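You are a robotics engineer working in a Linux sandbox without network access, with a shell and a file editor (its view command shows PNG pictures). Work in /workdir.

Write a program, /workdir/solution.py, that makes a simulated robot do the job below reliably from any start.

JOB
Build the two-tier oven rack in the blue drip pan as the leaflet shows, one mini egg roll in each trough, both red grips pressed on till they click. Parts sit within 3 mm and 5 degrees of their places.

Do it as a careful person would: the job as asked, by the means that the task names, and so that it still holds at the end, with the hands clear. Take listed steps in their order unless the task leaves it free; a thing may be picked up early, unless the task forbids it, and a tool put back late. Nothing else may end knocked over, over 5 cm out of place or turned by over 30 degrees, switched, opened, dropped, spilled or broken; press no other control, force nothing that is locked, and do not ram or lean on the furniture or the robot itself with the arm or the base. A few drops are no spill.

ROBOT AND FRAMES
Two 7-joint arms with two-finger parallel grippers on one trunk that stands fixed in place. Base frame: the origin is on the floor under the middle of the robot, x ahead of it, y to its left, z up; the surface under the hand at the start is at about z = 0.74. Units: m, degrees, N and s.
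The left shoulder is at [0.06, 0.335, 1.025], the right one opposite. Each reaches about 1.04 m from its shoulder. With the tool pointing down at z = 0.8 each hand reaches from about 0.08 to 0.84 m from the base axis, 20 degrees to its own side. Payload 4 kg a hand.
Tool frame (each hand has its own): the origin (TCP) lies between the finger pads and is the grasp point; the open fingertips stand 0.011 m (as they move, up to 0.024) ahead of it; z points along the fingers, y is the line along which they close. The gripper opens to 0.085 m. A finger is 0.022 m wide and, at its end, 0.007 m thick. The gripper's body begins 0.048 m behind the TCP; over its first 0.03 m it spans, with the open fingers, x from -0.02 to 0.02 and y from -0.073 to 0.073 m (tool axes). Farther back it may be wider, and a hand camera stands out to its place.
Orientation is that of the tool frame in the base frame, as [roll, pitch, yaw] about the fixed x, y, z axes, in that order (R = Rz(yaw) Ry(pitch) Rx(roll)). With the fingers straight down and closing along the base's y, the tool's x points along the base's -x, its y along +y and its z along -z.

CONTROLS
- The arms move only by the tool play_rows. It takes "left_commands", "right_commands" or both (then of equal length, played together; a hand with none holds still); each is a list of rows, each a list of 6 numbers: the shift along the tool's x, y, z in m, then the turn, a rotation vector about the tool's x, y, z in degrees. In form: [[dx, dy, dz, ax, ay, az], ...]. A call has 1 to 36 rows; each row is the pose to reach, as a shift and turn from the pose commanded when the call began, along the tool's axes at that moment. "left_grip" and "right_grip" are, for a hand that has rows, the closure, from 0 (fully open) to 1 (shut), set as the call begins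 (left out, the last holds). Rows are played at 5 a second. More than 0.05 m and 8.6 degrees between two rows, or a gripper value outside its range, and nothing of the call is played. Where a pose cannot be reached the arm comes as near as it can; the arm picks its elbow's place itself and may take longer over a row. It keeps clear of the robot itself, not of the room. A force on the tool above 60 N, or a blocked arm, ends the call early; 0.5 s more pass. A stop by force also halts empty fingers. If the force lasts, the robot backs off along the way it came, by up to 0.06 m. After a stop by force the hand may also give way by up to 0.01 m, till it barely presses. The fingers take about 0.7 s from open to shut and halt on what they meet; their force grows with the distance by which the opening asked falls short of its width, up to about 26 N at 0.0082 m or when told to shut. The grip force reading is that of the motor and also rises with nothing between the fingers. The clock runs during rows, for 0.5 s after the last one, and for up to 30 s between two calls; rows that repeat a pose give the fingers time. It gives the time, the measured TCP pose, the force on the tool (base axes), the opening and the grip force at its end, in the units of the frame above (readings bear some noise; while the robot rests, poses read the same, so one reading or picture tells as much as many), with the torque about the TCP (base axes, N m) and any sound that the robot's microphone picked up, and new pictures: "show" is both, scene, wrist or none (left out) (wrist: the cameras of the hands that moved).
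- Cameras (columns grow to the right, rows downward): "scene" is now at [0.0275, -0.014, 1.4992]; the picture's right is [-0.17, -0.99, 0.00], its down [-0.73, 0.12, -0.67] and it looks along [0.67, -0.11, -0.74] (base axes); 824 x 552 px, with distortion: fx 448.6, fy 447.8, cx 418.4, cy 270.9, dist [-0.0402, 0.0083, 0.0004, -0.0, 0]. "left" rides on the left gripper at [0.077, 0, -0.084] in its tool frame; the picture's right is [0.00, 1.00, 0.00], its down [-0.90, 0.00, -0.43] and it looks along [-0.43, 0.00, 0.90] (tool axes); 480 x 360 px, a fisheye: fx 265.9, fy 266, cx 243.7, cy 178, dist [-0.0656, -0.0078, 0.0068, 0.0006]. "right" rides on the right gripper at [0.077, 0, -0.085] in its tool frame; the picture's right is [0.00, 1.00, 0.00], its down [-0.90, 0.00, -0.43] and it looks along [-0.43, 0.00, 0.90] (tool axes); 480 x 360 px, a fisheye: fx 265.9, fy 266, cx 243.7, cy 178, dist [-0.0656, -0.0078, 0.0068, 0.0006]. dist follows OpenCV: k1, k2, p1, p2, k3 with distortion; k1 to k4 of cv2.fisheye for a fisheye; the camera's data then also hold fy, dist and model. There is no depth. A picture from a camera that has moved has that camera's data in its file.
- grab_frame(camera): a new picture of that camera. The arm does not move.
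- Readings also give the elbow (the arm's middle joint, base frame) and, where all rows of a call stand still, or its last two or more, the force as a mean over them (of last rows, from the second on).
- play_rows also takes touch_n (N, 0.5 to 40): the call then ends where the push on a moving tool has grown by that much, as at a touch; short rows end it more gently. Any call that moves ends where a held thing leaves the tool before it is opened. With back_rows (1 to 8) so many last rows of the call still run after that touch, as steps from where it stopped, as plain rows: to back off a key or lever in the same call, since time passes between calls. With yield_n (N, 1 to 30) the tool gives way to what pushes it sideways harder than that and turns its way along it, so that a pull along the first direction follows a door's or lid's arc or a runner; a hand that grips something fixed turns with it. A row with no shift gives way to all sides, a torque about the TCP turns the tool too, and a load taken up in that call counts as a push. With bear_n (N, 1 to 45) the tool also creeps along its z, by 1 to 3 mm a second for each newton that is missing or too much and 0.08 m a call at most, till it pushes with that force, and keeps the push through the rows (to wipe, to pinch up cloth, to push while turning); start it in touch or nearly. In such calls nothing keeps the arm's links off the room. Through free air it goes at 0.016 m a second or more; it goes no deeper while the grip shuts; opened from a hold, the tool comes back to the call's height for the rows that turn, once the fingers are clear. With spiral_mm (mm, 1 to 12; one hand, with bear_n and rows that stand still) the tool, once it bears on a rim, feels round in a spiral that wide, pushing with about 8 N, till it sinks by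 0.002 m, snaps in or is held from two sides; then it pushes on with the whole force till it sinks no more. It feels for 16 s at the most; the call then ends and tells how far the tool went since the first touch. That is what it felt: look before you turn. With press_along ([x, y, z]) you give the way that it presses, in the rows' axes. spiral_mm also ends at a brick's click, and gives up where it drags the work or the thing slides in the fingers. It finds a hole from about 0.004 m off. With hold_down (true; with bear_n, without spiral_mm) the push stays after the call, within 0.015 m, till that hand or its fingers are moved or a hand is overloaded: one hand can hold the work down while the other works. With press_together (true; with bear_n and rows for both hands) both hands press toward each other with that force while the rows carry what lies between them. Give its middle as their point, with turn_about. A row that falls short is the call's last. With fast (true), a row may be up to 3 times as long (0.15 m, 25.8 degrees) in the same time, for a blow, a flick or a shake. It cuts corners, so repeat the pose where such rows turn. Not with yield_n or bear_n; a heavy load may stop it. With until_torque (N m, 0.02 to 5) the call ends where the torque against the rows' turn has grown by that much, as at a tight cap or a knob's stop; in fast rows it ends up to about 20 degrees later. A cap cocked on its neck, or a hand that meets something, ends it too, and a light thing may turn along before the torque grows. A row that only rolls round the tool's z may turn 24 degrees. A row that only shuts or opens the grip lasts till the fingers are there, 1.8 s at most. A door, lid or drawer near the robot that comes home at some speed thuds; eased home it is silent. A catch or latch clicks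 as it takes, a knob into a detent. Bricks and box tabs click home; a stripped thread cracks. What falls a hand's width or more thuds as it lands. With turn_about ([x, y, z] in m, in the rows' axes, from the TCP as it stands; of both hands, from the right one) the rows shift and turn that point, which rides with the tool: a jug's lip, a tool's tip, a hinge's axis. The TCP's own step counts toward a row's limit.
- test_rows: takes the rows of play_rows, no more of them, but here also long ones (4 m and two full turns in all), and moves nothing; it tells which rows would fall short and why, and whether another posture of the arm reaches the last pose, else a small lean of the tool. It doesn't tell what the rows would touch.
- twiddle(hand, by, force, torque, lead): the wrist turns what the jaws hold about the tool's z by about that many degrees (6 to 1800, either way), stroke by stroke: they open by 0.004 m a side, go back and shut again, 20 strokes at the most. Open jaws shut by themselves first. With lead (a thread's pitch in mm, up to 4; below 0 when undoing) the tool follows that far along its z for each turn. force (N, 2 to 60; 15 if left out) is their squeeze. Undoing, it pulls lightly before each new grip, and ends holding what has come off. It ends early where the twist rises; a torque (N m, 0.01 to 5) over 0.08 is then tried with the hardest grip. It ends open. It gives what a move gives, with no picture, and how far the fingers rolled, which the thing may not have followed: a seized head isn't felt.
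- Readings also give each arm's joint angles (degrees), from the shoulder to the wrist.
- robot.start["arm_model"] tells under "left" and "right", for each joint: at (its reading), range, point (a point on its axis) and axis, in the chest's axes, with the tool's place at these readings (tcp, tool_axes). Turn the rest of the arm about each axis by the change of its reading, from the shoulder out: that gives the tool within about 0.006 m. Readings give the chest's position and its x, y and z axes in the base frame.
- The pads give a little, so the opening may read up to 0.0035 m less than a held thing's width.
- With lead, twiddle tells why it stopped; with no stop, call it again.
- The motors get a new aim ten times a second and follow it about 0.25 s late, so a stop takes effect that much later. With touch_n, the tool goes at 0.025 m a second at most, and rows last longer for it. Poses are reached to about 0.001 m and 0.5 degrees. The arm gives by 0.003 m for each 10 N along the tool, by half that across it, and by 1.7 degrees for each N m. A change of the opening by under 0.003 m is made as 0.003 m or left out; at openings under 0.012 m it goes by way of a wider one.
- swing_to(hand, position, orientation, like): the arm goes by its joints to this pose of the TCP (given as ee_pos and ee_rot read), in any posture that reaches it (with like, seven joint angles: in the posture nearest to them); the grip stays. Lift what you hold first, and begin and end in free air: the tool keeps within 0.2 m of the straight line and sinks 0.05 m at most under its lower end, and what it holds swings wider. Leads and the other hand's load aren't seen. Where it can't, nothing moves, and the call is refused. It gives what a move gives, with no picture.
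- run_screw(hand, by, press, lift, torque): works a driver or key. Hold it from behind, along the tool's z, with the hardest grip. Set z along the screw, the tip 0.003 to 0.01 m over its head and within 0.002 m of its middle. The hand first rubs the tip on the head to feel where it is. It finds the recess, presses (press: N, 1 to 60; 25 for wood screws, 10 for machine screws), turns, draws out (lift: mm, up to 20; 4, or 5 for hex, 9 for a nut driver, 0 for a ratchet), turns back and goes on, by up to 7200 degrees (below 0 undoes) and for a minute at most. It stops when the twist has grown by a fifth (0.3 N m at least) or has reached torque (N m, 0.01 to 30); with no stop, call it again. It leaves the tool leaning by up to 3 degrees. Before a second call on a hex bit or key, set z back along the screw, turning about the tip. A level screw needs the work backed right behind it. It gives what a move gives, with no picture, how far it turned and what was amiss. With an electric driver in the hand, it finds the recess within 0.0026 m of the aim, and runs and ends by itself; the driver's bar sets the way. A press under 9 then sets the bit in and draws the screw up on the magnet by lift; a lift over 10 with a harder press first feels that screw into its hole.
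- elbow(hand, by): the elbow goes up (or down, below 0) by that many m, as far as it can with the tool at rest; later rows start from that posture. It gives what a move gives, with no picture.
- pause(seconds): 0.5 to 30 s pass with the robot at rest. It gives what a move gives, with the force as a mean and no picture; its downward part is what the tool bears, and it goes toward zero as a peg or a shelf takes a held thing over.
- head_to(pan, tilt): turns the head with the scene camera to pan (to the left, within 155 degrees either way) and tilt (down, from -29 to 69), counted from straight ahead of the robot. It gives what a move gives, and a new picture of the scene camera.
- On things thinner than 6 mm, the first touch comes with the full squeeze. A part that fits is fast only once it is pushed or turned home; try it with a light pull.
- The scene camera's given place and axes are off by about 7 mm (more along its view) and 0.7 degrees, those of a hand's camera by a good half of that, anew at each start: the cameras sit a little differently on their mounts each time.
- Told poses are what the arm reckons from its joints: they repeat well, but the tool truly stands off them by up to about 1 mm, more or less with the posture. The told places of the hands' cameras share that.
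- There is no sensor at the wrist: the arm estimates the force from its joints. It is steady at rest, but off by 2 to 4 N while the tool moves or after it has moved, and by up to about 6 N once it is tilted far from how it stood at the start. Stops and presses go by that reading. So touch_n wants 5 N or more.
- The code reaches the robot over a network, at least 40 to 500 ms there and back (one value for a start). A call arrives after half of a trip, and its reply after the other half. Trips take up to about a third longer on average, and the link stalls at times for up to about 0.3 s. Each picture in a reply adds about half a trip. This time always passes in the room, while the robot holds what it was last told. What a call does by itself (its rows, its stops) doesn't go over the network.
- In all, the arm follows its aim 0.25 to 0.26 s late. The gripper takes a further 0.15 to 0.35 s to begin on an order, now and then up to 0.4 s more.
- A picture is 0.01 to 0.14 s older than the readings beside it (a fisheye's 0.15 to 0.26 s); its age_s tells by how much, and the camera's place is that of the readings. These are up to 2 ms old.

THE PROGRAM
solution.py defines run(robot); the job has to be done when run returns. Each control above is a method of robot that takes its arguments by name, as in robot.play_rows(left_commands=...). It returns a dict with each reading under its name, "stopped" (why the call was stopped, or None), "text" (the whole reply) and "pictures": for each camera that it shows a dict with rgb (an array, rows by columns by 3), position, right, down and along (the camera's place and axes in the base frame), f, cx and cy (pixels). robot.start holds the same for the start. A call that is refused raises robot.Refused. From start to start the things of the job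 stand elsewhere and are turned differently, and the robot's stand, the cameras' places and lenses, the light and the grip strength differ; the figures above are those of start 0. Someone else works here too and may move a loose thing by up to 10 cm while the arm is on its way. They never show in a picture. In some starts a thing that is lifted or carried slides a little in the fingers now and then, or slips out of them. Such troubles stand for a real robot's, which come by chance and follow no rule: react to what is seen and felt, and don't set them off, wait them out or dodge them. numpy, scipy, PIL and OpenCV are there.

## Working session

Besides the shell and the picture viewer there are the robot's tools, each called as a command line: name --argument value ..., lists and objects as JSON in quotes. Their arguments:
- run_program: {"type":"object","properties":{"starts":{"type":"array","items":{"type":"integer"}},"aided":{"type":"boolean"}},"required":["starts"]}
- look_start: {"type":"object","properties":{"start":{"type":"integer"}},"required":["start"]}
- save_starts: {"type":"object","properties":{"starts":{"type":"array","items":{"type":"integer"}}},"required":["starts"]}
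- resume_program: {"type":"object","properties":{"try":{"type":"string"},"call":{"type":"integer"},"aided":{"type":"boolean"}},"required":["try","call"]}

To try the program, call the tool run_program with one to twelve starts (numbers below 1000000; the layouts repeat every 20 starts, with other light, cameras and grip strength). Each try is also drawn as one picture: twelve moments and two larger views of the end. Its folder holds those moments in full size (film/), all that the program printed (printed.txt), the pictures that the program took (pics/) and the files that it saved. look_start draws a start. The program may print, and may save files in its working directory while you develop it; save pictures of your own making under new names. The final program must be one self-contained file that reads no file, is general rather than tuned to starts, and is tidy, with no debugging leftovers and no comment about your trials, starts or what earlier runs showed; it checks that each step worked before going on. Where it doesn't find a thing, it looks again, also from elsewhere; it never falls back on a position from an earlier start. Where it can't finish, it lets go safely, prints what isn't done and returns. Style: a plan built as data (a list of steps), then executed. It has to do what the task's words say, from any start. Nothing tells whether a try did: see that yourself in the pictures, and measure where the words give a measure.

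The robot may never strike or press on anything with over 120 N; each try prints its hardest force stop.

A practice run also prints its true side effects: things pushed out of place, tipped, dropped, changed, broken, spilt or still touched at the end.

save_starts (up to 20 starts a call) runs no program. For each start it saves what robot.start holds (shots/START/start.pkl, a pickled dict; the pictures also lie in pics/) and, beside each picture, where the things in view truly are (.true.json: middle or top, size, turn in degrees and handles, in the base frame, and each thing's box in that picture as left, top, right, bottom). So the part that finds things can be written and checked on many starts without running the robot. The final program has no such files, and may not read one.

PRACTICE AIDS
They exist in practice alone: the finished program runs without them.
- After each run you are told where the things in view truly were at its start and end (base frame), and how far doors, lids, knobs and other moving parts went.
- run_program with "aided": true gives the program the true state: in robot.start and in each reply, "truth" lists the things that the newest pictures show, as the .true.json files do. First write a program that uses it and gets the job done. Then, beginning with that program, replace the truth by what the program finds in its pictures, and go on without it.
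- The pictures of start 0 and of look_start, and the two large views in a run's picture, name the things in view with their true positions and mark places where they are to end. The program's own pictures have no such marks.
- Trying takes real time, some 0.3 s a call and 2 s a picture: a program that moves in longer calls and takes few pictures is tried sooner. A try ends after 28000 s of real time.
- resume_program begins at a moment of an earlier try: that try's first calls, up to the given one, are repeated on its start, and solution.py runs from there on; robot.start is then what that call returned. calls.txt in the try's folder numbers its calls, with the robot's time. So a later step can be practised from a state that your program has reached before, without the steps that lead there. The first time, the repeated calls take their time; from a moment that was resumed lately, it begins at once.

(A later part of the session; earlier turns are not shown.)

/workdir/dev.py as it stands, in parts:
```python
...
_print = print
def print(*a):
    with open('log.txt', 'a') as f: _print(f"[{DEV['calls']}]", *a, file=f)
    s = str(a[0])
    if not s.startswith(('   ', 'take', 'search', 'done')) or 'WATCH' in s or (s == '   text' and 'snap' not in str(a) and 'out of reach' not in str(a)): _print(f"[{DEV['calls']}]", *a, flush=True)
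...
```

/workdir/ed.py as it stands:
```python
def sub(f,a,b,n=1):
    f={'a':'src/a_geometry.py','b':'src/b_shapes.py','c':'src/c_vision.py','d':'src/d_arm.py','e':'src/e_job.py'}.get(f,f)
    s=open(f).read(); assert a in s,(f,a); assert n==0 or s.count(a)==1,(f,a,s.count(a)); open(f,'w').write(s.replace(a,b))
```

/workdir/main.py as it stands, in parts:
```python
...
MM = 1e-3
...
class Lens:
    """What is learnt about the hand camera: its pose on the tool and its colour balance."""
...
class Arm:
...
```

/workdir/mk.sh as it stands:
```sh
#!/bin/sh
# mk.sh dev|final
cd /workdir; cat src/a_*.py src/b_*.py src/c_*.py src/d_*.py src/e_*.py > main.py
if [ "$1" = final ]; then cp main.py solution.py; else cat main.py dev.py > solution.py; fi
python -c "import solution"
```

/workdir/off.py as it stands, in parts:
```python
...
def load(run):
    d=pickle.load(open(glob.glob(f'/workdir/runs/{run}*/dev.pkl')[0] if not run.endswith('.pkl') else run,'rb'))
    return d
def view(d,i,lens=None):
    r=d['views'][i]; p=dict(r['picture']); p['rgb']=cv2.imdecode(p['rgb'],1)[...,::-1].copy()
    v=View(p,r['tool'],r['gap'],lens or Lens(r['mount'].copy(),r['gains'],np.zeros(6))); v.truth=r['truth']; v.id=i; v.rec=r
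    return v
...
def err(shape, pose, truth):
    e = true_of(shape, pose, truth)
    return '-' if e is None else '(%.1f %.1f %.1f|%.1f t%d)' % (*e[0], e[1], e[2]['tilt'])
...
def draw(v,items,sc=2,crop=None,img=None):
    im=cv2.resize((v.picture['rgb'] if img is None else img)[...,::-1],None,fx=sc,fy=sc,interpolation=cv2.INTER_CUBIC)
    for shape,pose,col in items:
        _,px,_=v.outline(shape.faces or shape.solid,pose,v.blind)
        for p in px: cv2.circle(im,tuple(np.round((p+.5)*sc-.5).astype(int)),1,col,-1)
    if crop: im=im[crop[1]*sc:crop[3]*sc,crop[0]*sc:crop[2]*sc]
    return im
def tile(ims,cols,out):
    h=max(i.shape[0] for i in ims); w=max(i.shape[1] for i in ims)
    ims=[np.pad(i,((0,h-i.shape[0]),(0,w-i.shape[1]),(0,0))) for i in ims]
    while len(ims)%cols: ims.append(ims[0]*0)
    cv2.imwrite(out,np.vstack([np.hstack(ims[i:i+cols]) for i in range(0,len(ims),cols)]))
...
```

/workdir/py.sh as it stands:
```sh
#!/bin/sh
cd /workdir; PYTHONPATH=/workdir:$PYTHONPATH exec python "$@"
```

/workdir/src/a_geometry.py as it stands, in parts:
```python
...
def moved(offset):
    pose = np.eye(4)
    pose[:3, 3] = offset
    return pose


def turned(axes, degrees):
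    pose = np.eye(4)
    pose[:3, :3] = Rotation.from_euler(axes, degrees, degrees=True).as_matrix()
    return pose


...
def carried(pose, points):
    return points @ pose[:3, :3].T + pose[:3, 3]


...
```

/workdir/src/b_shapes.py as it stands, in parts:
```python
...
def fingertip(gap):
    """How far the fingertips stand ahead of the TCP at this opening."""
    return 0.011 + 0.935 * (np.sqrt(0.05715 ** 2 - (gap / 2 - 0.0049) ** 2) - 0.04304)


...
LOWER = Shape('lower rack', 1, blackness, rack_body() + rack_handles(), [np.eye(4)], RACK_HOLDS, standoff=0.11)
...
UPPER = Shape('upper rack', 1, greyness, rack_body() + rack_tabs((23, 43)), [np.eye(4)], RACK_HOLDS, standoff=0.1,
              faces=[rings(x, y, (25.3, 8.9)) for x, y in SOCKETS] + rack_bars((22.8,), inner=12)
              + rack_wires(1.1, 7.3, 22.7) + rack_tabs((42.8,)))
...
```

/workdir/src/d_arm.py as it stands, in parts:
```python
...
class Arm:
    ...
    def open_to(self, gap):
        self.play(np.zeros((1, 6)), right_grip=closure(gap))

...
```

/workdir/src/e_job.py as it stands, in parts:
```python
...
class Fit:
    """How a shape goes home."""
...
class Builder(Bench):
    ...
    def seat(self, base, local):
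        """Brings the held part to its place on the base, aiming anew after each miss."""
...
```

```bash
cd /workdir; cat > tmp/w7.py <<'E'
from off import *
for f in ('025_start0','025_start1','024_start0'):
    L=load(f)['log']; out=[]
    for (n0,o0,k0,r0),(n,o,k,r) in zip(L,L[1:]):
        if 'right_grip' in o:
            a=(1-o['right_grip'])*85.2
            out.append('%.1f>%.1f/%d=%.1f'%(r0['right_finger_gap']*1e3,a,k,r['right_finger_gap']*1e3))
    print(f,*out[:48]); print()
E
./py.sh tmp/w7.py
```

```text
025_start0 85.2>20.0/14=20.4

025_start1 85.3>20.0/12=20.0 20.0>24.9/4=25.2 25.5>34.0/1=34.3 34.3>20.0/7=20.3 20.3>24.3/4=24.4 24.7>34.0/1=33.5 33.5>20.0/7=19.5 19.5>24.9/4=24.4 24.7>34.0/1=34.1 34.1>20.0/7=20.0 20.0>24.3/4=23.9 24.7>34.0/1=34.3 34.3>20.0/6=20.3 20.3>24.9/4=25.2 25.2>34.0/1=34.1 34.1>20.0/6=20.0 20.0>24.3/4=23.9 24.7>34.0/1=34.3 34.3>20.0/10=20.3 20.3>24.9/4=24.4 24.7>34.0/1=33.5 33.5>20.0/6=19.5 19.5>24.3/4=24.7 24.4>34.0/1=34.3 34.3>20.0/8=20.3 20.3>20.0/8=20.3 20.3>24.9/4=25.2 25.2>34.0/1=34.1 34.1>20.0/9=20.0 20.0>24.3/4=23.9 24.4>34.0/1=34.3 34.3>20.0/8=20.3 20.3>24.9/4=24.4 24.7>34.0/1=33.5 33.5>20.0/8=19.5 19.5>24.3/4=24.7 24.7>34.0/1=33.5 33.5>20.0/8=19.5 19.5>24.9/4=24.7 25.2>34.0/1=34.1 34.1>20.0/6=20.0 20.0>24.3/4=23.9 24.4>34.0/1=34.3 34.3>20.0/9=20.3 20.3>24.9/4=25.2 25.5>34.0/1=34.3 34.3>20.0/8=20.3 20.3>24.3/4=24.4

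024_start0 85.2>25.3/14=24.8 25.6>34.0/1=34.4 34.4>24.9/6=24.4 24.8>34.0/1=34.0 33.6>25.3/7=24.8 25.2>34.0/1=34.0 34.0>24.9/6=25.2 25.2>34.0/1=34.0 34.0>25.3/9=25.2 25.6>34.0/1=33.6 33.6>24.9/6=24.4 25.2>34.0/1=34.0 34.0>25.3/11=24.8 25.2>34.0/1=34.4 34.4>24.9/6=25.2 25.2>34.0/1=34.0 34.0>25.3/10=25.2 25.6>34.0/1=34.4 34.4>24.9/6=24.4 24.8>34.0/1=34.0 34.0>25.3/8=24.8 25.6>34.0/1=34.0 34.0>24.9/6=25.2 25.2>34.0/1=34.4 34.4>25.3/9=25.2 26.0>34.0/1=33.6 33.6>24.9/6=24.8 25.2>34.0/1=34.0 34.0>25.3/8=25.2 25.6>34.0/1=33.6 33.6>24.9/6=24.4 25.2>34.0/1=34.0 34.0>25.3/8=24.8 25.6>34.0/1=34.4 34.4>24.9/6=25.2 25.2>34.0/1=34.4 34.4>25.3/12=25.2 25.6>34.0/1=33.6 33.6>24.9/6=24.4 24.8>34.0/1=34.0 34.0>25.3/7=24.8 25.2>34.0/1=34.0 34.0>24.9/6=25.2 25.2>34.0/1=34.4 34.4>25.3/8=25.2 25.6>34.0/1=33.6 33.6>24.9/6=24.4 25.2>34.0/1=34.0
```

```bash
cd /workdir; cat > tmp/ed3.py <<'E'
from ed import sub
sub('d','''        """Sets the empty jaws just under this gap: there they stay put when a soft part is wedged in."""
        for _ in range(12):
            self.open_to(gap)
            if self.gap < gap - 0.00005:
                return
            self.open_to(gap + 0.005)
''','''        """Brings the empty jaws a little under the opening asked, so that a wedged part does not set them off."""
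        for asked in gap - np.arange(0, 0.0016, 0.00017):
            self.open_to(asked)
            if self.gap < asked - 0.00012:
                return
            self.open_to(asked + 0.005)
''')
sub('e','LOWER: Fit((0, 180), 0.015, 0.07,','LOWER: Fit((0, 180), 0.015, 0.11,')
sub('e','''        self.seat(base, local)
''','''        self.seat(base, moved(-step.miss) @ local)
''')
sub('e','''        if distance > fit.within[0] or angle > fit.within[1]:
''','''        if distance > fit.within[0] or angle > fit.within[1]:
            if shape is LOWER and distance < 0.003:
                step.miss = step.miss + (inv(base.pose) @ part.pose - local)[:3, 3] * (1, 1, 0)
''')
sub('e','''    offset: tuple            # where the part belongs in the base's frame, in mm
''','''    offset: tuple            # where the part belongs in the base's frame, in mm
    miss: float = 0.0        # how far from its aim the part has come to lie
''')
sub('e','moved(-step.miss)','moved(-step.miss * np.ones(3))')
E
./py.sh tmp/ed3.py; ./mk.sh dev
```

```text
(no output)
```

run_program --starts '[0,2,4,5]' --aided true

```text
start 0: the program ran to its end; ended at 1367 s after 620 calls; force stops 0; side effects: rack grip0 is still touched; picture: runs/027_start0/film.png
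truly, at the start (base frame, m): blue drip pan middle [0.626, -0.146, 0.749], turned -76.0 degrees; black lower rack middle [0.457, -0.426, 0.763], turned -94.0 degrees; silver upper rack middle [0.653, -0.443, 0.762], turned -95.0 degrees; rack leg middle [0.479, -0.093, 0.783], turned -99.0 degrees; rack leg middle [0.473, -0.132, 0.783], turned -99.0 degrees; rack leg middle [0.466, -0.172, 0.783], turned -99.0 degrees; rack leg middle [0.459, -0.211, 0.783], turned -99.0 degrees; mini egg roll middle [0.518, 0.224, 0.757], turned 7.0 degrees; mini egg roll middle [0.524, 0.172, 0.757], turned 7.0 degrees; mini egg roll middle [0.53, 0.121, 0.757], turned 7.0 degrees; mini egg roll middle [0.536, 0.069, 0.757], turned 7.0 degrees; mini egg roll middle [0.637, 0.238, 0.757], turned 7.0 degrees; mini egg roll middle [0.643, 0.186, 0.757], turned 7.0 degrees; mini egg roll middle [0.649, 0.134, 0.757], turned 7.0 degrees; mini egg roll middle [0.655, 0.083, 0.757], turned 7.0 degrees; red grip middle [0.39, -0.178, 0.748], turned 45.0 degrees
truly, at the end (base frame, m): blue drip pan middle [0.626, -0.146, 0.749], turned -76.0 degrees; black lower rack middle [0.627, -0.147, 0.767], turned -76.0 degrees; silver upper rack middle [0.627, -0.146, 0.838], turned -76.0 degrees; rack leg middle [0.707, -0.23, 0.793], turned 94.0 degrees; rack leg middle [0.66, -0.036, 0.793], turned 35.0 degrees; rack leg middle [0.547, -0.063, 0.793], turned 94.0 degrees; rack leg middle [0.594, -0.257, 0.793], turned 155.0 degrees; mini egg roll middle [0.518, 0.224, 0.757], turned 7.0 degrees; mini egg roll middle [0.524, 0.172, 0.757], turned 7.0 degrees; mini egg roll middle [0.53, 0.121, 0.757], turned 7.0 degrees; mini egg roll middle [0.536, 0.069, 0.757], turned 7.0 degrees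; mini egg roll middle [0.613, -0.083, 0.769], turned 14.0 degrees; mini egg roll middle [0.621, -0.126, 0.769], turned 14.0 degrees; mini egg roll middle [0.633, -0.168, 0.769], turned 14.0 degrees; mini egg roll middle [0.643, -0.211, 0.769], turned 14.0 degrees; red grip middle [0.651, -0.242, 0.9], turned -77.0 degrees
[49] finding the parts: found no upper rack
[99] finding the parts: found no upper rack
[149] finding the parts: found no upper rack
[211] egg roll into the lower trough at -66 mm: the fingers met something on their way
[254] egg roll into the lower trough at 22 mm: the fingers met something on their way
[267] egg roll into the lower trough at 22 mm: the fingers met something on their way
[453] SLID red grip (-0.5 -1.4 -2.7|-0.1 t174) in tool [-1.11  1.22  2.56]
[458] SLID red grip (0.1 -1.6 -2.9|-0.0 t174) in tool [-0.55  1.58  2.84]
[467] red grip on to the tab at 100 mm: the red grip does not go into its place
[509] SLID red grip (0.0 -1.9 -2.6|1.0 t174) in tool [-0.67  1.86  2.5 ]
[518] red grip on to the tab at 100 mm: the red grip does not go into its place
[525] SLID red grip (-0.6 -1.6 -2.8|1.1 t174) in tool [-1.27  1.34  2.65]
[530] SLID red grip (-0.5 -2.0 -2.9|1.1 t174) in tool [-1.24  1.87  2.82]
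[545] SLID red grip (0.2 -2.0 -2.4|0.7 t174) in tool [-0.47  2.    2.39]
[560] SLID red grip (-0.6 -2.1 -2.5|1.2 t174) in tool [-1.29  1.93  2.4 ]
[565] SLID red grip (0.3 -2.2 -2.4|0.8 t174) in tool [-0.48  2.19  2.41]
[569] red grip on to the tab at 100 mm: the red grip does not go into its place
[586] SLID red grip (-0.4 -2.0 -2.4|1.3 t174) in tool [-1.11  1.89  2.33]
[620] red grip on to the tab at 100 mm: the red grip does not go into its place
[620] cpu 132 views 172

start 2: the program ran to its end; ended at 394 s after 196 calls; force stops 0; side effects: none; picture: runs/027_start2/film.png
truly, at the start (base frame, m): blue drip pan middle [0.465, -0.221, 0.749], turned -90.0 degrees; black lower rack middle [0.295, -0.505, 0.763], turned -88.0 degrees; silver upper rack middle [0.483, -0.518, 0.762], turned 74.0 degrees; rack leg middle [0.335, -0.176, 0.783], turned -128.0 degrees; rack leg middle [0.311, -0.208, 0.783], turned -128.0 degrees; rack leg middle [0.286, -0.24, 0.783], turned -128.0 degrees; rack leg middle [0.262, -0.271, 0.783], turned -128.0 degrees; mini egg roll middle [0.344, 0.155, 0.757], turned 17.0 degrees; mini egg roll middle [0.359, 0.106, 0.757], turned 17.0 degrees; mini egg roll middle [0.374, 0.056, 0.757], turned 17.0 degrees; mini egg roll middle [0.389, 0.006, 0.757], turned 17.0 degrees; mini egg roll middle [0.459, 0.19, 0.757], turned 17.0 degrees; mini egg roll middle [0.474, 0.14, 0.757], turned 17.0 degrees; mini egg roll middle [0.489, 0.09, 0.757], turned 17.0 degrees; mini egg roll middle [0.504, 0.041, 0.757], turned 17.0 degrees; red grip middle [0.22, 0.092, 0.748], turned -91.0 degrees
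truly, at the end (base frame, m): blue drip pan middle [0.465, -0.221, 0.749], turned -90.0 degrees; black lower rack middle [0.465, -0.221, 0.767], turned -90.0 degrees; silver upper rack middle [0.483, -0.518, 0.762], turned 74.0 degrees; rack leg middle [0.335, -0.176, 0.783], turned -128.0 degrees; rack leg middle [0.311, -0.208, 0.783], turned -128.0 degrees; rack leg middle [0.286, -0.24, 0.783], turned -128.0 degrees; rack leg middle [0.262, -0.271, 0.783], turned -128.0 degrees; mini egg roll middle [0.344, 0.155, 0.757], turned 17.0 degrees; mini egg roll middle [0.359, 0.106, 0.757], turned 17.0 degrees; mini egg roll middle [0.374, 0.056, 0.757], turned 17.0 degrees; mini egg roll middle [0.389, 0.006, 0.757], turned 17.0 degrees; mini egg roll middle [0.465, -0.155, 0.769], turned 0.0 degrees; mini egg roll middle [0.466, -0.199, 0.769], turned 0.0 degrees; mini egg roll middle [0.483, 0.091, 0.757], turned 17.0 degrees; mini egg roll middle [0.504, 0.041, 0.757], turned 17.0 degrees; red grip middle [0.22, 0.092, 0.748], turned -91.0 degrees
[47]    text ['heard: thud', 'stopped in row 5 (right hand): the held thing left the tool; the commanded pose is now the measured one']
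[47] lower rack into the pan: stopped in row 5 (right hand): the held thing left the tool; the commanded pose is now the measured one
[49] SLID lower rack (174.3 278.2 114.0|-7.2 t0) in tool [294.32 173.09 -64.47]
[49] lower rack into the pan: the lower rack has slipped out of the hand
[86] SLID egg roll (-1.2 -0.4 -3.1|-0.1 t12) in tool [-1.18  0.75  3.07]
[107] egg roll into the lower trough at -22 mm: the fingers met something on their way
[125] egg roll into the lower trough at -22 mm: the fingers met something on their way
[152] egg roll into the lower trough at 22 mm: the fingers met something on their way
[166] egg roll into the lower trough at 22 mm: the fingers met something on their way
[180] egg roll into the lower trough at 22 mm: the fingers met something on their way
[194] egg roll into the lower trough at 22 mm: the fingers met something on their way
[196] cpu 21 views 42

start 4: the program crashed; ended at 689 s after 329 calls; force stops 0; side effects: none; picture: runs/027_start4/film.png
truly, at the start (base frame, m): blue drip pan middle [0.676, -0.161, 0.749], turned -91.0 degrees; black lower rack middle [0.438, -0.49, 0.763], turned 65.0 degrees; silver upper rack middle [0.693, -0.463, 0.762], turned 78.0 degrees; rack leg middle [0.545, -0.019, 0.783], turned -108.0 degrees; rack leg middle [0.533, -0.057, 0.783], turned -108.0 degrees; rack leg middle [0.52, -0.095, 0.783], turned -108.0 degrees; rack leg middle [0.508, -0.133, 0.783], turned -108.0 degrees; mini egg roll middle [0.512, 0.221, 0.757], turned 5.0 degrees; mini egg roll middle [0.517, 0.169, 0.757], turned 5.0 degrees; mini egg roll middle [0.522, 0.118, 0.757], turned 5.0 degrees; mini egg roll middle [0.526, 0.066, 0.757], turned 5.0 degrees; mini egg roll middle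 [0.632, 0.232, 0.757], turned 5.0 degrees; mini egg roll middle [0.636, 0.18, 0.757], turned 5.0 degrees; mini egg roll middle [0.641, 0.129, 0.757], turned 5.0 degrees; mini egg roll middle [0.646, 0.077, 0.757], turned 5.0 degrees; red grip middle [0.549, -0.217, 0.748], turned -57.0 degrees
truly, at the end (base frame, m): blue drip pan middle [0.676, -0.161, 0.749], turned -91.0 degrees; black lower rack middle [0.676, -0.161, 0.767], turned 89.0 degrees; silver upper rack middle [0.677, -0.16, 0.838], turned 90.0 degrees; rack leg middle [0.734, -0.261, 0.793], turned 132.0 degrees; rack leg middle [0.735, -0.061, 0.793], turned -138.0 degrees; rack leg middle [0.619, -0.06, 0.793], turned 133.0 degrees; rack leg middle [0.618, -0.26, 0.793], turned 73.0 degrees; mini egg roll middle [0.677, -0.093, 0.841], turned 0.0 degrees; mini egg roll middle [0.519, 0.147, 0.757], turned 5.0 degrees; mini egg roll middle [0.522, 0.118, 0.757], turned 5.0 degrees; mini egg roll middle [0.526, 0.066, 0.757], turned 5.0 degrees; mini egg roll middle [0.677, -0.094, 0.769], turned -1.0 degrees; mini egg roll middle [0.677, -0.138, 0.769], turned -1.0 degrees; mini egg roll middle [0.677, -0.182, 0.769], turned -1.0 degrees; mini egg roll middle [0.676, -0.226, 0.769], turned -1.0 degrees; red grip middle [0.677, -0.06, 0.858], turned -91.0 degrees
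[105] egg roll into the lower trough at 66 mm: the fingers met something on their way
[107]    WATCH mini egg roll [0.515, 0.207, 0.757] 6.0 45
[122] egg roll into the lower trough at 66 mm: the egg roll was not where it had been
[230] SLID red grip (0.2 0.2 0.1|89.6 t0) in tool [ 0.26 -0.18 -0.07]
[303] egg roll into the upper trough at 66 mm: the fingers met something on their way
[305]    WATCH mini egg roll [0.519, 0.147, 0.757] 5.0 113
[329] egg roll into the upper trough at 66 mm: the egg roll was not where it had been
[329] cpu 45 views 86
Traceback (most recent call last):
  File "solution.py", line 1260, in run
    try: _run(robot)
         ~~~~^^^^^^^
  File "solution.py", line 1170, in run
    all(persist(step.words, builder.build, step) for step in PLAN)
    ~~~^^^^^^^^^^^^^^^^^^^^^^^^^^^^^^^^^^^^^^^^^^^^^^^^^^^^^^^^^^^
  File "solution.py", line 1170, in <genexpr>
    all(persist(step.words, builder.build, step) for step in PLAN)
        ~~~~~~~^^^^^^^^^^^^^^^^^^^^^^^^^^^^^^^^^
  File "solution.py", line 1159, in persist
    action(*arguments)
    ~~~~~~^^^^^^^^^^^^
  File "solution.py", line 1123, in build
    self.fetch(step)
    ~~~~~~~~~~^^^^^^
  File "solution.py", line 1116, in fetch
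    self.local = inv(base.pose) @ move.goal
                 ~~~~~~~~~~~~~~~^~~~~~~~~~~
ValueError: matmul: Input operand 1 does not have enough dimensions (has 0, gufunc core with signature (n?,k),(k,m?)->(n?,m?) requires 1)

start 5: the program ran to its end; ended at 795 s after 415 calls; force stops 0; side effects: none; picture: runs/027_start5/film.png
truly, at the start (base frame, m): blue drip pan middle [0.653, -0.139, 0.749], turned -86.0 degrees; black lower rack middle [0.446, -0.402, 0.763], turned -95.0 degrees; silver upper rack middle [0.626, -0.39, 0.762], turned -93.0 degrees; rack leg middle [0.522, -0.019, 0.783], turned -119.0 degrees; rack leg middle [0.502, -0.054, 0.783], turned -119.0 degrees; rack leg middle [0.483, -0.089, 0.783], turned -119.0 degrees; rack leg middle [0.463, -0.124, 0.783], turned -119.0 degrees; mini egg roll middle [0.504, 0.233, 0.757], turned 8.0 degrees; mini egg roll middle [0.511, 0.182, 0.757], turned 8.0 degrees; mini egg roll middle [0.518, 0.13, 0.757], turned 8.0 degrees; mini egg roll middle [0.525, 0.079, 0.757], turned 8.0 degrees; mini egg roll middle [0.623, 0.249, 0.757], turned 8.0 degrees; mini egg roll middle [0.63, 0.198, 0.757], turned 8.0 degrees; mini egg roll middle [0.637, 0.146, 0.757], turned 8.0 degrees; mini egg roll middle [0.644, 0.095, 0.757], turned 8.0 degrees; red grip middle [0.365, -0.006, 0.748], turned -172.0 degrees
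truly, at the end (base frame, m): blue drip pan middle [0.653, -0.139, 0.749], turned -86.0 degrees; black lower rack middle [0.653, -0.139, 0.767], turned -86.0 degrees; silver upper rack middle [0.653, -0.139, 0.838], turned -86.0 degrees; rack leg middle [0.718, -0.234, 0.793], turned 125.0 degrees; rack leg middle [0.704, -0.035, 0.793], turned -165.0 degrees; rack leg middle [0.588, -0.043, 0.793], turned 65.0 degrees; rack leg middle [0.603, -0.243, 0.793], turned 125.0 degrees; mini egg roll middle [0.648, -0.074, 0.841], turned 4.0 degrees; mini egg roll middle [0.658, -0.206, 0.841], turned 4.0 degrees; mini egg roll middle [0.652, -0.118, 0.841], turned 4.0 degrees; mini egg roll middle [0.655, -0.162, 0.841], turned 4.0 degrees; mini egg roll middle [0.649, -0.073, 0.769], turned 4.0 degrees; mini egg roll middle [0.652, -0.117, 0.769], turned 4.0 degrees; mini egg roll middle [0.655, -0.161, 0.769], turned 4.0 degrees; mini egg roll middle [0.658, -0.205, 0.769], turned 4.0 degrees; red grip middle [0.646, -0.04, 0.858], turned -86.0 degrees
[25] finding the parts: the views of the lower rack do not agree
[90] egg roll into the lower trough at -66 mm: the fingers met something on their way
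[249] SLID red grip (0.2 0.3 0.2|-89.6 t0) in tool [ 0.21 -0.26 -0.18]
[298] egg roll into the upper trough at -66 mm: the fingers met something on their way
[310] egg roll into the upper trough at -66 mm: the fingers met something on their way
[322] egg roll into the upper trough at -66 mm: the fingers met something on their way
[382] egg roll into the upper trough at 22 mm: the fingers met something on their way
[384]    WATCH mini egg roll [0.52, 0.108, 0.757] 7.0 135
[398] egg roll into the upper trough at 22 mm: the egg roll was not where it had been
[415] cpu 40 views 96
```

```bash
cd /workdir; cat > tmp/w8.py <<'E'
from off import *
for s in (0,2,4,5):
    d=load(f'027_start{s}'); L=d['log']
    for i,(n,o,k,r) in enumerate(L):
        if o.get('touch_n')==8 and 23<r['right_finger_gap']*1e3<27.5 and L[i-1][3]['right_finger_gap']>.023:
            j=max(j for j in range(i) if 'right_grip' in L[j][1]); a=(1-L[j][1]['right_grip'])*85.2
            vi=max(v for v in d['views'] if v<n); T=moved(r['right_ee_pos'])@turned('xyz',r['right_ee_rot']); r0=L[i-1][3]
            tip=carried(T,np.array([0,0,fingertip(.025)])); t=min([u for u in d['views'][vi]['truth'] if u['name']=='mini egg roll'],key=lambda u:norm(u['centre']-tip))
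            ax=turned('z',t['yaw'])[:3,:3]; e=ax.T@(tip-t['centre'])*1e3; zt=ax.T@T[:3,2]
            print(s,n,'STOP' if r['stopped'] else '    ','asked %.2f g %.1f>%.1f'%(a,r0['right_finger_gap']*1e3,r['right_finger_gap']*1e3),'tip',e.round(1),'lean %.0f tilt %.0f spin %.1f'%(np.degrees(np.arcsin(zt[0])),np.degrees(np.arcsin(zt[1])),t['tilt']),'dF',(np.array(r['right_ft_force'])-r0['right_ft_force']).round(1),'Fg',r['right_gripper_force'])
E
./py.sh tmp/w8.py
```

```text
0 210 STOP asked 24.66 g 24.0>24.8 tip [ 2.4 -1.2  2.2] lean 20 tilt 11 spin 0.0 dF [-0.1  1.7  1.3] Fg 0.9
0 220      asked 24.66 g 24.0>25.2 tip [ 2.5 -0.4  0.6] lean 20 tilt 11 spin 0.0 dF [ 1.8 -0.7  4.8] Fg 2.1
0 234      asked 25.00 g 24.8>25.2 tip [ 3.2 -1.8 -5. ] lean 15 tilt 7 spin 0.0 dF [ 0.5 -0.1  3.5] Fg 1.1
0 253 STOP asked 24.49 g 24.0>24.4 tip [ 2.8 -0.5  3.5] lean 15 tilt 7 spin 0.0 dF [0.3 1.8 0.9] Fg 0.8
0 266 STOP asked 24.49 g 24.0>24.8 tip [2.5 0.1 2.1] lean 15 tilt 7 spin 0.0 dF [ 0.6 -0.4  3.2] Fg 1.0
0 272      asked 25.00 g 25.2>25.6 tip [ 3.1 -1.5 -4.6] lean 15 tilt 7 spin 0.0 dF [-1.3  0.9  2.1] Fg 1.0
0 287      asked 24.83 g 24.4>24.8 tip [ 2.  -2.7 -5. ] lean 15 tilt -6 spin 0.0 dF [0.3 1.4 0.5] Fg 1.4
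2 83      asked 24.66 g 24.3>24.9 tip [ 0.1  0.8 -2.7] lean 0 tilt 7 spin 0.0 dF [0.4 1.2 4.6] Fg 2.4
2 106 STOP asked 24.15 g 23.6>24.3 tip [0.8 0.6 1. ] lean 0 tilt 7 spin 0.0 dF [0.3 0.1 0.4] Fg 1.3
2 124 STOP asked 23.98 g 23.6>23.9 tip [-0.3  0.1  1.5] lean 0 tilt 7 spin 0.0 dF [ 0.5 -1.8  1.5] Fg 0.6
2 130      asked 25.00 g 24.3>24.9 tip [-0.8  0.2 -7.6] lean 0 tilt 7 spin 0.0 dF [-0.2  1.4  0.5] Fg 0.7
2 151 STOP asked 24.32 g 23.9>24.3 tip [-0.3  0.7  1.3] lean 0 tilt 7 spin 0.0 dF [0.7 0.9 2.3] Fg 1.2
2 165 STOP asked 24.32 g 23.9>24.3 tip [-0.5 -0.1  0.9] lean 0 tilt 7 spin 0.0 dF [-1.6 -0.6  1.9] Fg 0.7
2 179 STOP asked 24.32 g 23.9>24.3 tip [-0.1 -0.   1.1] lean 0 tilt 7 spin 0.0 dF [-1.7  1.4  0.8] Fg 1.2
2 193 STOP asked 24.32 g 23.9>23.9 tip [-0.8  0.8  1.7] lean -0 tilt 7 spin 0.0 dF [-0.9 -1.2  3. ] Fg 0.7
4 61      asked 24.66 g 23.9>24.7 tip [ 2.   0.4 -4.3] lean 20 tilt 7 spin 0.0 dF [ 0.9 -2.3  2.6] Fg 0.8
4 74      asked 25.00 g 24.4>25.2 tip [ 2.9  1.1 -5.2] lean 15 tilt 7 spin 0.0 dF [ 0.1 -1.   1.9] Fg 1.6
4 87      asked 25.00 g 24.7>25.2 tip [ 1.5  0.4 -6.4] lean 10 tilt 7 spin 0.0 dF [1.  0.7 2.3] Fg 0.3
4 104 STOP asked 24.66 g 23.9>24.4 tip [ 2.2  0.3 12. ] lean 20 tilt -7 spin 0.0 dF [1.6 0.8 2.7] Fg 0.6
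4 131      asked 24.66 g 23.9>24.7 tip [ 2.3 -0.  -4.9] lean 15 tilt -7 spin 0.0 dF [ 0.6 -0.4  3.9] Fg 1.1
4 288      asked 24.49 g 23.9>24.7 tip [ 0.9  1.1 -5.9] lean 5 tilt 7 spin 45.0 dF [-1.6  0.8  1.4] Fg 1.4
4 302 STOP asked 25.00 g 24.4>24.7 tip [ 2.2 -0.8  0.9] lean 10 tilt -7 spin 0.0 dF [0.5 0.4 1.2] Fg 0.8
5 89 STOP asked 24.49 g 24.1>24.5 tip [0.3 1.  3.6] lean 20 tilt 10 spin 0.0 dF [-3.4 -2.4  0.2] Fg 1.4
5 101      asked 24.49 g 24.1>24.8 tip [ 0.1 -0.2 -1.8] lean 20 tilt 10 spin 23.0 dF [ 0.5 -0.5  1.5] Fg 1.3
5 116      asked 25.00 g 24.5>24.8 tip [ 1.5  0.5 -4.5] lean 15 tilt 7 spin 0.0 dF [ 0.1 -0.7  1.5] Fg 1.0
5 131      asked 25.00 g 24.8>25.2 tip [ 2.2  0.4 -5. ] lean 15 tilt 7 spin 0.0 dF [-2.1  1.1  3. ] Fg 1.7
5 150      asked 24.49 g 24.1>24.5 tip [ 0.7 -0.4 -4.1] lean 15 tilt -7 spin 0.0 dF [-1.5  1.1 -0.2] Fg 1.9
5 297 STOP asked 24.49 g 24.1>24.5 tip [0.  2.4 0.6] lean 5 tilt 7 spin 0.0 dF [ 0.9 -0.2  1.1] Fg 1.0
5 309 STOP asked 24.49 g 24.1>24.5 tip [0.5 1.  2.1] lean 5 tilt 7 spin 0.0 dF [-2.9  1.9 -0.8] Fg 1.1
5 321 STOP asked 24.49 g 24.1>24.5 tip [0.9 1.  1.2] lean 5 tilt 7 spin 0.0 dF [ 0.2 -0.6  1.8] Fg 1.7
5 333      asked 24.49 g 24.1>24.5 tip [ 1.2  1.1 -5.9] lean 5 tilt 7 spin 0.0 dF [-0.3  1.1 -0.1] Fg 1.2
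5 348      asked 24.83 g 24.5>24.8 tip [ 0.8 -1.5 -5.7] lean 10 tilt -7 spin 0.0 dF [ 0.3 -0.3  3. ] Fg 1.2
5 362      asked 25.00 g 24.8>25.2 tip [ 0.9  0.4 -7.3] lean -0 tilt 7 spin 0.0 dF [ 1.1 -1.1  2.5] Fg 1.4
5 381 STOP asked 24.49 g 24.1>24.5 tip [1.1 1.  0.4] lean 0 tilt 7 spin 0.0 dF [ 0.2 -0.7  0.3] Fg 1.6
5 406      asked 24.83 g 24.5>24.8 tip [ 0.3  0.7 -6.3] lean -0 tilt 7 spin 135.0 dF [1.  0.4 0.7] Fg 1.7
```

```bash
cd /workdir; cat > exp_gap.py <<'E'

def _run(robot):
    arm = Arm(robot); rng = np.random.default_rng(0); out = []
    def go(g):
        arm.open_to(g * MM); out.append('%.2f=%.1f' % (g, arm.gap * 1e3))
    for base in (0, 85.2):
        for a in (24.6, 24.8, 25.0, 25.2, 25.4, 25.6, 25.8):
            go(base); go(a)
        out.append('\n')
    for a in (0, 32, 25.4, 32, 25.4, 0, 40, 25.4, 0, 15, 25.4, 0, 8, 25.4): go(a)
    out.append('\n')
    for k in range(40): go(round(rng.uniform(20, 40), 2))
    _print(*out)
E
cat main.py dev.py exp_gap.py > solution.py
```

```text
(no output)
```

run_program --starts '[0]' --aided true

```text
start 0: the program ran to its end; ended at 119 s after 82 calls; force stops 0; side effects: none; picture: runs/028_start0/film.png
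truly, at the start (base frame, m): blue drip pan middle [0.626, -0.146, 0.749], turned -76.0 degrees; black lower rack middle [0.457, -0.426, 0.763], turned -94.0 degrees; silver upper rack middle [0.653, -0.443, 0.762], turned -95.0 degrees; rack leg middle [0.479, -0.093, 0.783], turned -99.0 degrees; rack leg middle [0.473, -0.132, 0.783], turned -99.0 degrees; rack leg middle [0.466, -0.172, 0.783], turned -99.0 degrees; rack leg middle [0.459, -0.211, 0.783], turned -99.0 degrees; mini egg roll middle [0.518, 0.224, 0.757], turned 7.0 degrees; mini egg roll middle [0.524, 0.172, 0.757], turned 7.0 degrees; mini egg roll middle [0.53, 0.121, 0.757], turned 7.0 degrees; mini egg roll middle [0.536, 0.069, 0.757], turned 7.0 degrees; mini egg roll middle [0.637, 0.238, 0.757], turned 7.0 degrees; mini egg roll middle [0.643, 0.186, 0.757], turned 7.0 degrees; mini egg roll middle [0.649, 0.134, 0.757], turned 7.0 degrees; mini egg roll middle [0.655, 0.083, 0.757], turned 7.0 degrees; red grip middle [0.39, -0.178, 0.748], turned 45.0 degrees
truly, at the end (base frame, m): blue drip pan middle [0.626, -0.146, 0.749], turned -76.0 degrees; black lower rack middle [0.457, -0.426, 0.763], turned -94.0 degrees; silver upper rack middle [0.653, -0.443, 0.762], turned -95.0 degrees; rack leg middle [0.479, -0.093, 0.783], turned -99.0 degrees; rack leg middle [0.473, -0.132, 0.783], turned -99.0 degrees; rack leg middle [0.466, -0.172, 0.783], turned -99.0 degrees; rack leg middle [0.459, -0.211, 0.783], turned -99.0 degrees; mini egg roll middle [0.518, 0.224, 0.757], turned 7.0 degrees; mini egg roll middle [0.524, 0.172, 0.757], turned 7.0 degrees; mini egg roll middle [0.53, 0.121, 0.757], turned 7.0 degrees; mini egg roll middle [0.536, 0.069, 0.757], turned 7.0 degrees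; mini egg roll middle [0.637, 0.238, 0.757], turned 7.0 degrees; mini egg roll middle [0.643, 0.186, 0.757], turned 7.0 degrees; mini egg roll middle [0.649, 0.134, 0.757], turned 7.0 degrees; mini egg roll middle [0.655, 0.083, 0.757], turned 7.0 degrees; red grip middle [0.39, -0.178, 0.748], turned 45.0 degrees
0.00=0.0 24.60=24.8 0.00=0.0 24.80=24.8 0.00=0.0 25.00=24.8 0.00=0.0 25.20=24.8 0.00=0.0 25.40=24.8 0.00=0.0 25.60=26.0 0.00=0.0 25.80=26.0 
 85.20=85.2 24.60=24.4 85.20=84.8 24.80=24.4 85.20=85.2 25.00=25.6 85.20=85.2 25.20=25.2 85.20=85.2 25.40=25.6 85.20=85.2 25.60=25.2 85.20=84.8 25.80=26.0 
 0.00=0.0 32.00=32.0 25.40=24.8 32.00=32.0 25.40=24.8 0.00=0.0 40.00=40.0 25.40=24.8 0.00=0.0 15.00=14.8 25.40=24.8 0.00=0.0 8.00=8.0 25.40=24.8 
 32.74=32.8 25.40=24.8 20.82=20.8 20.33=20.8 36.27=36.0 38.26=38.8 32.13=32.0 34.59=34.8 30.87=30.8 38.70=38.8 36.32=36.0 20.05=20.0 37.15=36.8 20.67=20.8 34.59=34.8 23.51=24.0 37.26=36.8 30.83=30.8 25.99=26.0 28.45=28.8 20.57=20.8 22.49=20.8 33.41=32.8 32.94=32.8 32.31=32.8 27.67=28.0 39.94=40.0 39.62=40.0 33.71=34.0 33.01=34.0 33.77=34.0 27.78=28.0 22.70=22.8 34.43=34.8 30.51=30.8 26.20=26.0 29.72=30.0 37.79=38.0 38.68=38.0 27.16=26.8
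[82] cpu 0 views 0
```

```bash
cd /workdir; grep -E "search|table" runs/027_start0/log.txt | cut -c1-170 | head -30;  grep -E "search|table" runs/027_start5/log.txt | cut -c1-170 | head -8; cat > tmp/w9.py <<'E'
from off import *
d=load('027_start0')
C=[c for c in d['cases'] if c['shape']=='upper rack' and len(c['views'])>1]
truth=[t for v in d['views'].values() for t in v['truth']]
for c in C[:15]: print(c['views'][0],len(c['views']),err(UPPER,c['pose'],truth[:400]),err(UPPER,c['out'][0],truth[:400]),'%.2f/%d'%c['out'][1:])
d5=load('027_start5'); c=[c for c in d5['cases'] if 'spans' in c['k']][0]
ims=[]
lens=Lens(c['mount'],c['gains'],np.zeros(6))
for i in c['views']: v=view(d5,i,lens); ims.append(draw(v,[(LOWER,c['pose'],(0,255,0))],1))
c=C[0]
for i in c['views']: v=view(d,i); ims.append(draw(v,[(UPPER,c['out'][0],(0,255,0))],1))
tile(ims,4,'tmp/a.png')
E
./py.sh tmp/w9.py
```

```text
[13] search drip pan 1 missing 0
[13] search lower rack 1 missing 0
[25]    fit lower rack  0.97/6 moved 0.3 0.6 (-0.4 -1.6 0.0|0.8 t0) [-1.73 -3.34  0.25  0.17 -0.13 -0.24] table 0.7400
[39] search upper rack 1 missing 0
[39] search egg roll 8 missing 0
[39] search red grip 2 missing 0 [420.69 -29.24 748.  ]
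[39] search leg 2 missing 2
[49] search upper rack 0 missing 1
[49] search egg roll 8 missing 0 (-18.5 230.8 0.0|83.4 t0) (-68.0 217.7 0.0|83.3 t0)
[49] search red grip 2 missing 0 [420.34 -28.93 748.  ]
[49] search leg 1 missing 3
[62] search drip pan 1 missing 0
[62] search lower rack 1 missing 0
[74]    fit lower rack  0.97/6 moved 1.7 0.2 (-0.2 -1.5 0.0|0.8 t0) [0. 0. 0. 0. 0. 0.] table 0.7400
[88] search upper rack 1 missing 0
[88] search egg roll 8 missing 0
[88] search red grip 2 missing 0 [420.65 -29.05 748.  ]
[88] search leg 3 missing 1
[99] search upper rack 0 missing 1
[99] search egg roll 8 missing 0 (-18.6 230.6 0.0|83.8 t0) (-67.8 211.2 0.0|83.3 t0)
[99] search red grip 2 missing 0 [420.41 -28.78 748.  ]
[99] search leg 3 missing 1
[113] search drip pan 1 missing 0
[113] search lower rack 1 missing 0 (1.5 -2.7 0.0|0.5 t0)
[125]    fit lower rack  0.97/6 moved 1.9 0.3 (-0.2 -1.6 0.0|0.8 t0) [0. 0. 0. 0. 0. 0.] table 0.7400
[139] search upper rack 1 missing 0
[139] search egg roll 8 missing 0
[139] search red grip 2 missing 0 [420.6  -29.21 748.  ]
[139] search leg 3 missing 1
[149] search upper rack 0 missing 1
[13] search drip pan 1 missing 0
[13] search lower rack 1 missing 0
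[25]    fit lower rack  0.35/6 moved 13.4 0.7 (-8.7 10.5 0.0|-0.9 t0) [-3.89 -3.8  -5.37  0.09 -0.26  0.54] table 0.7400
[38] search drip pan 1 missing 0
[38] search lower rack 1 missing 0
[50]    fit lower rack  0.97/6 moved 0.6 0.2 (-0.3 -0.2 0.0|0.2 t0) [-3.58  5.77  2.05 -0.18  0.28 -0.08] table 0.7400
[64] search upper rack 1 missing 0
[64] search egg roll 8 missing 0
29 6 (-1.0 -1.0 0.0|-0.8 t0) (0.1 -0.1 0.0|-0.0 t0) 0.74/5
29 6 (-3.0 -31.0 0.0|-0.8 t0) (-3.6 -37.6 0.0|0.4 t0) 0.39/4
29 6 (1.0 29.0 0.0|-0.8 t0) (1.9 25.7 0.0|-0.5 t0) 0.30/5
29 6 (-83.0 7.0 0.0|-0.8 t0) (-82.0 6.5 0.0|1.0 t0) 0.30/5
29 6 (31.0 -3.0 0.0|-0.8 t0) (31.4 -2.5 0.0|0.5 t0) 0.29/5
29 11 (-1.0 -1.0 0.0|-0.8 t0) (-0.8 -0.6 0.0|0.1 t0) 0.64/9
29 11 (-3.0 -31.0 0.0|-0.8 t0) (-3.9 -38.0 0.0|0.3 t0) 0.36/8
29 11 (3.0 31.0 0.0|-0.8 t0) (2.4 32.8 0.0|-0.3 t0) 0.30/8
29 11 (-83.0 7.0 0.0|-0.8 t0) (-81.7 6.4 0.0|1.0 t0) 0.29/9
29 11 (33.0 -3.0 0.0|-0.8 t0) (31.9 -3.3 0.0|0.3 t0) 0.26/9
78 6 (-1.0 -1.0 0.0|-0.8 t0) (-0.0 0.0 0.0|0.0 t0) 0.78/5
78 6 (-3.0 -31.0 0.0|-0.8 t0) (-3.6 -39.9 0.0|0.4 t0) 0.43/4
78 6 (1.0 29.0 0.0|-0.8 t0) (2.2 27.2 0.0|-0.4 t0) 0.31/5
78 6 (-83.0 7.0 0.0|-0.8 t0) (-82.2 6.8 0.0|0.7 t0) 0.31/5
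78 6 (33.0 -3.0 0.0|-0.8 t0) (31.6 -2.1 0.0|0.4 t0) 0.30/5
```

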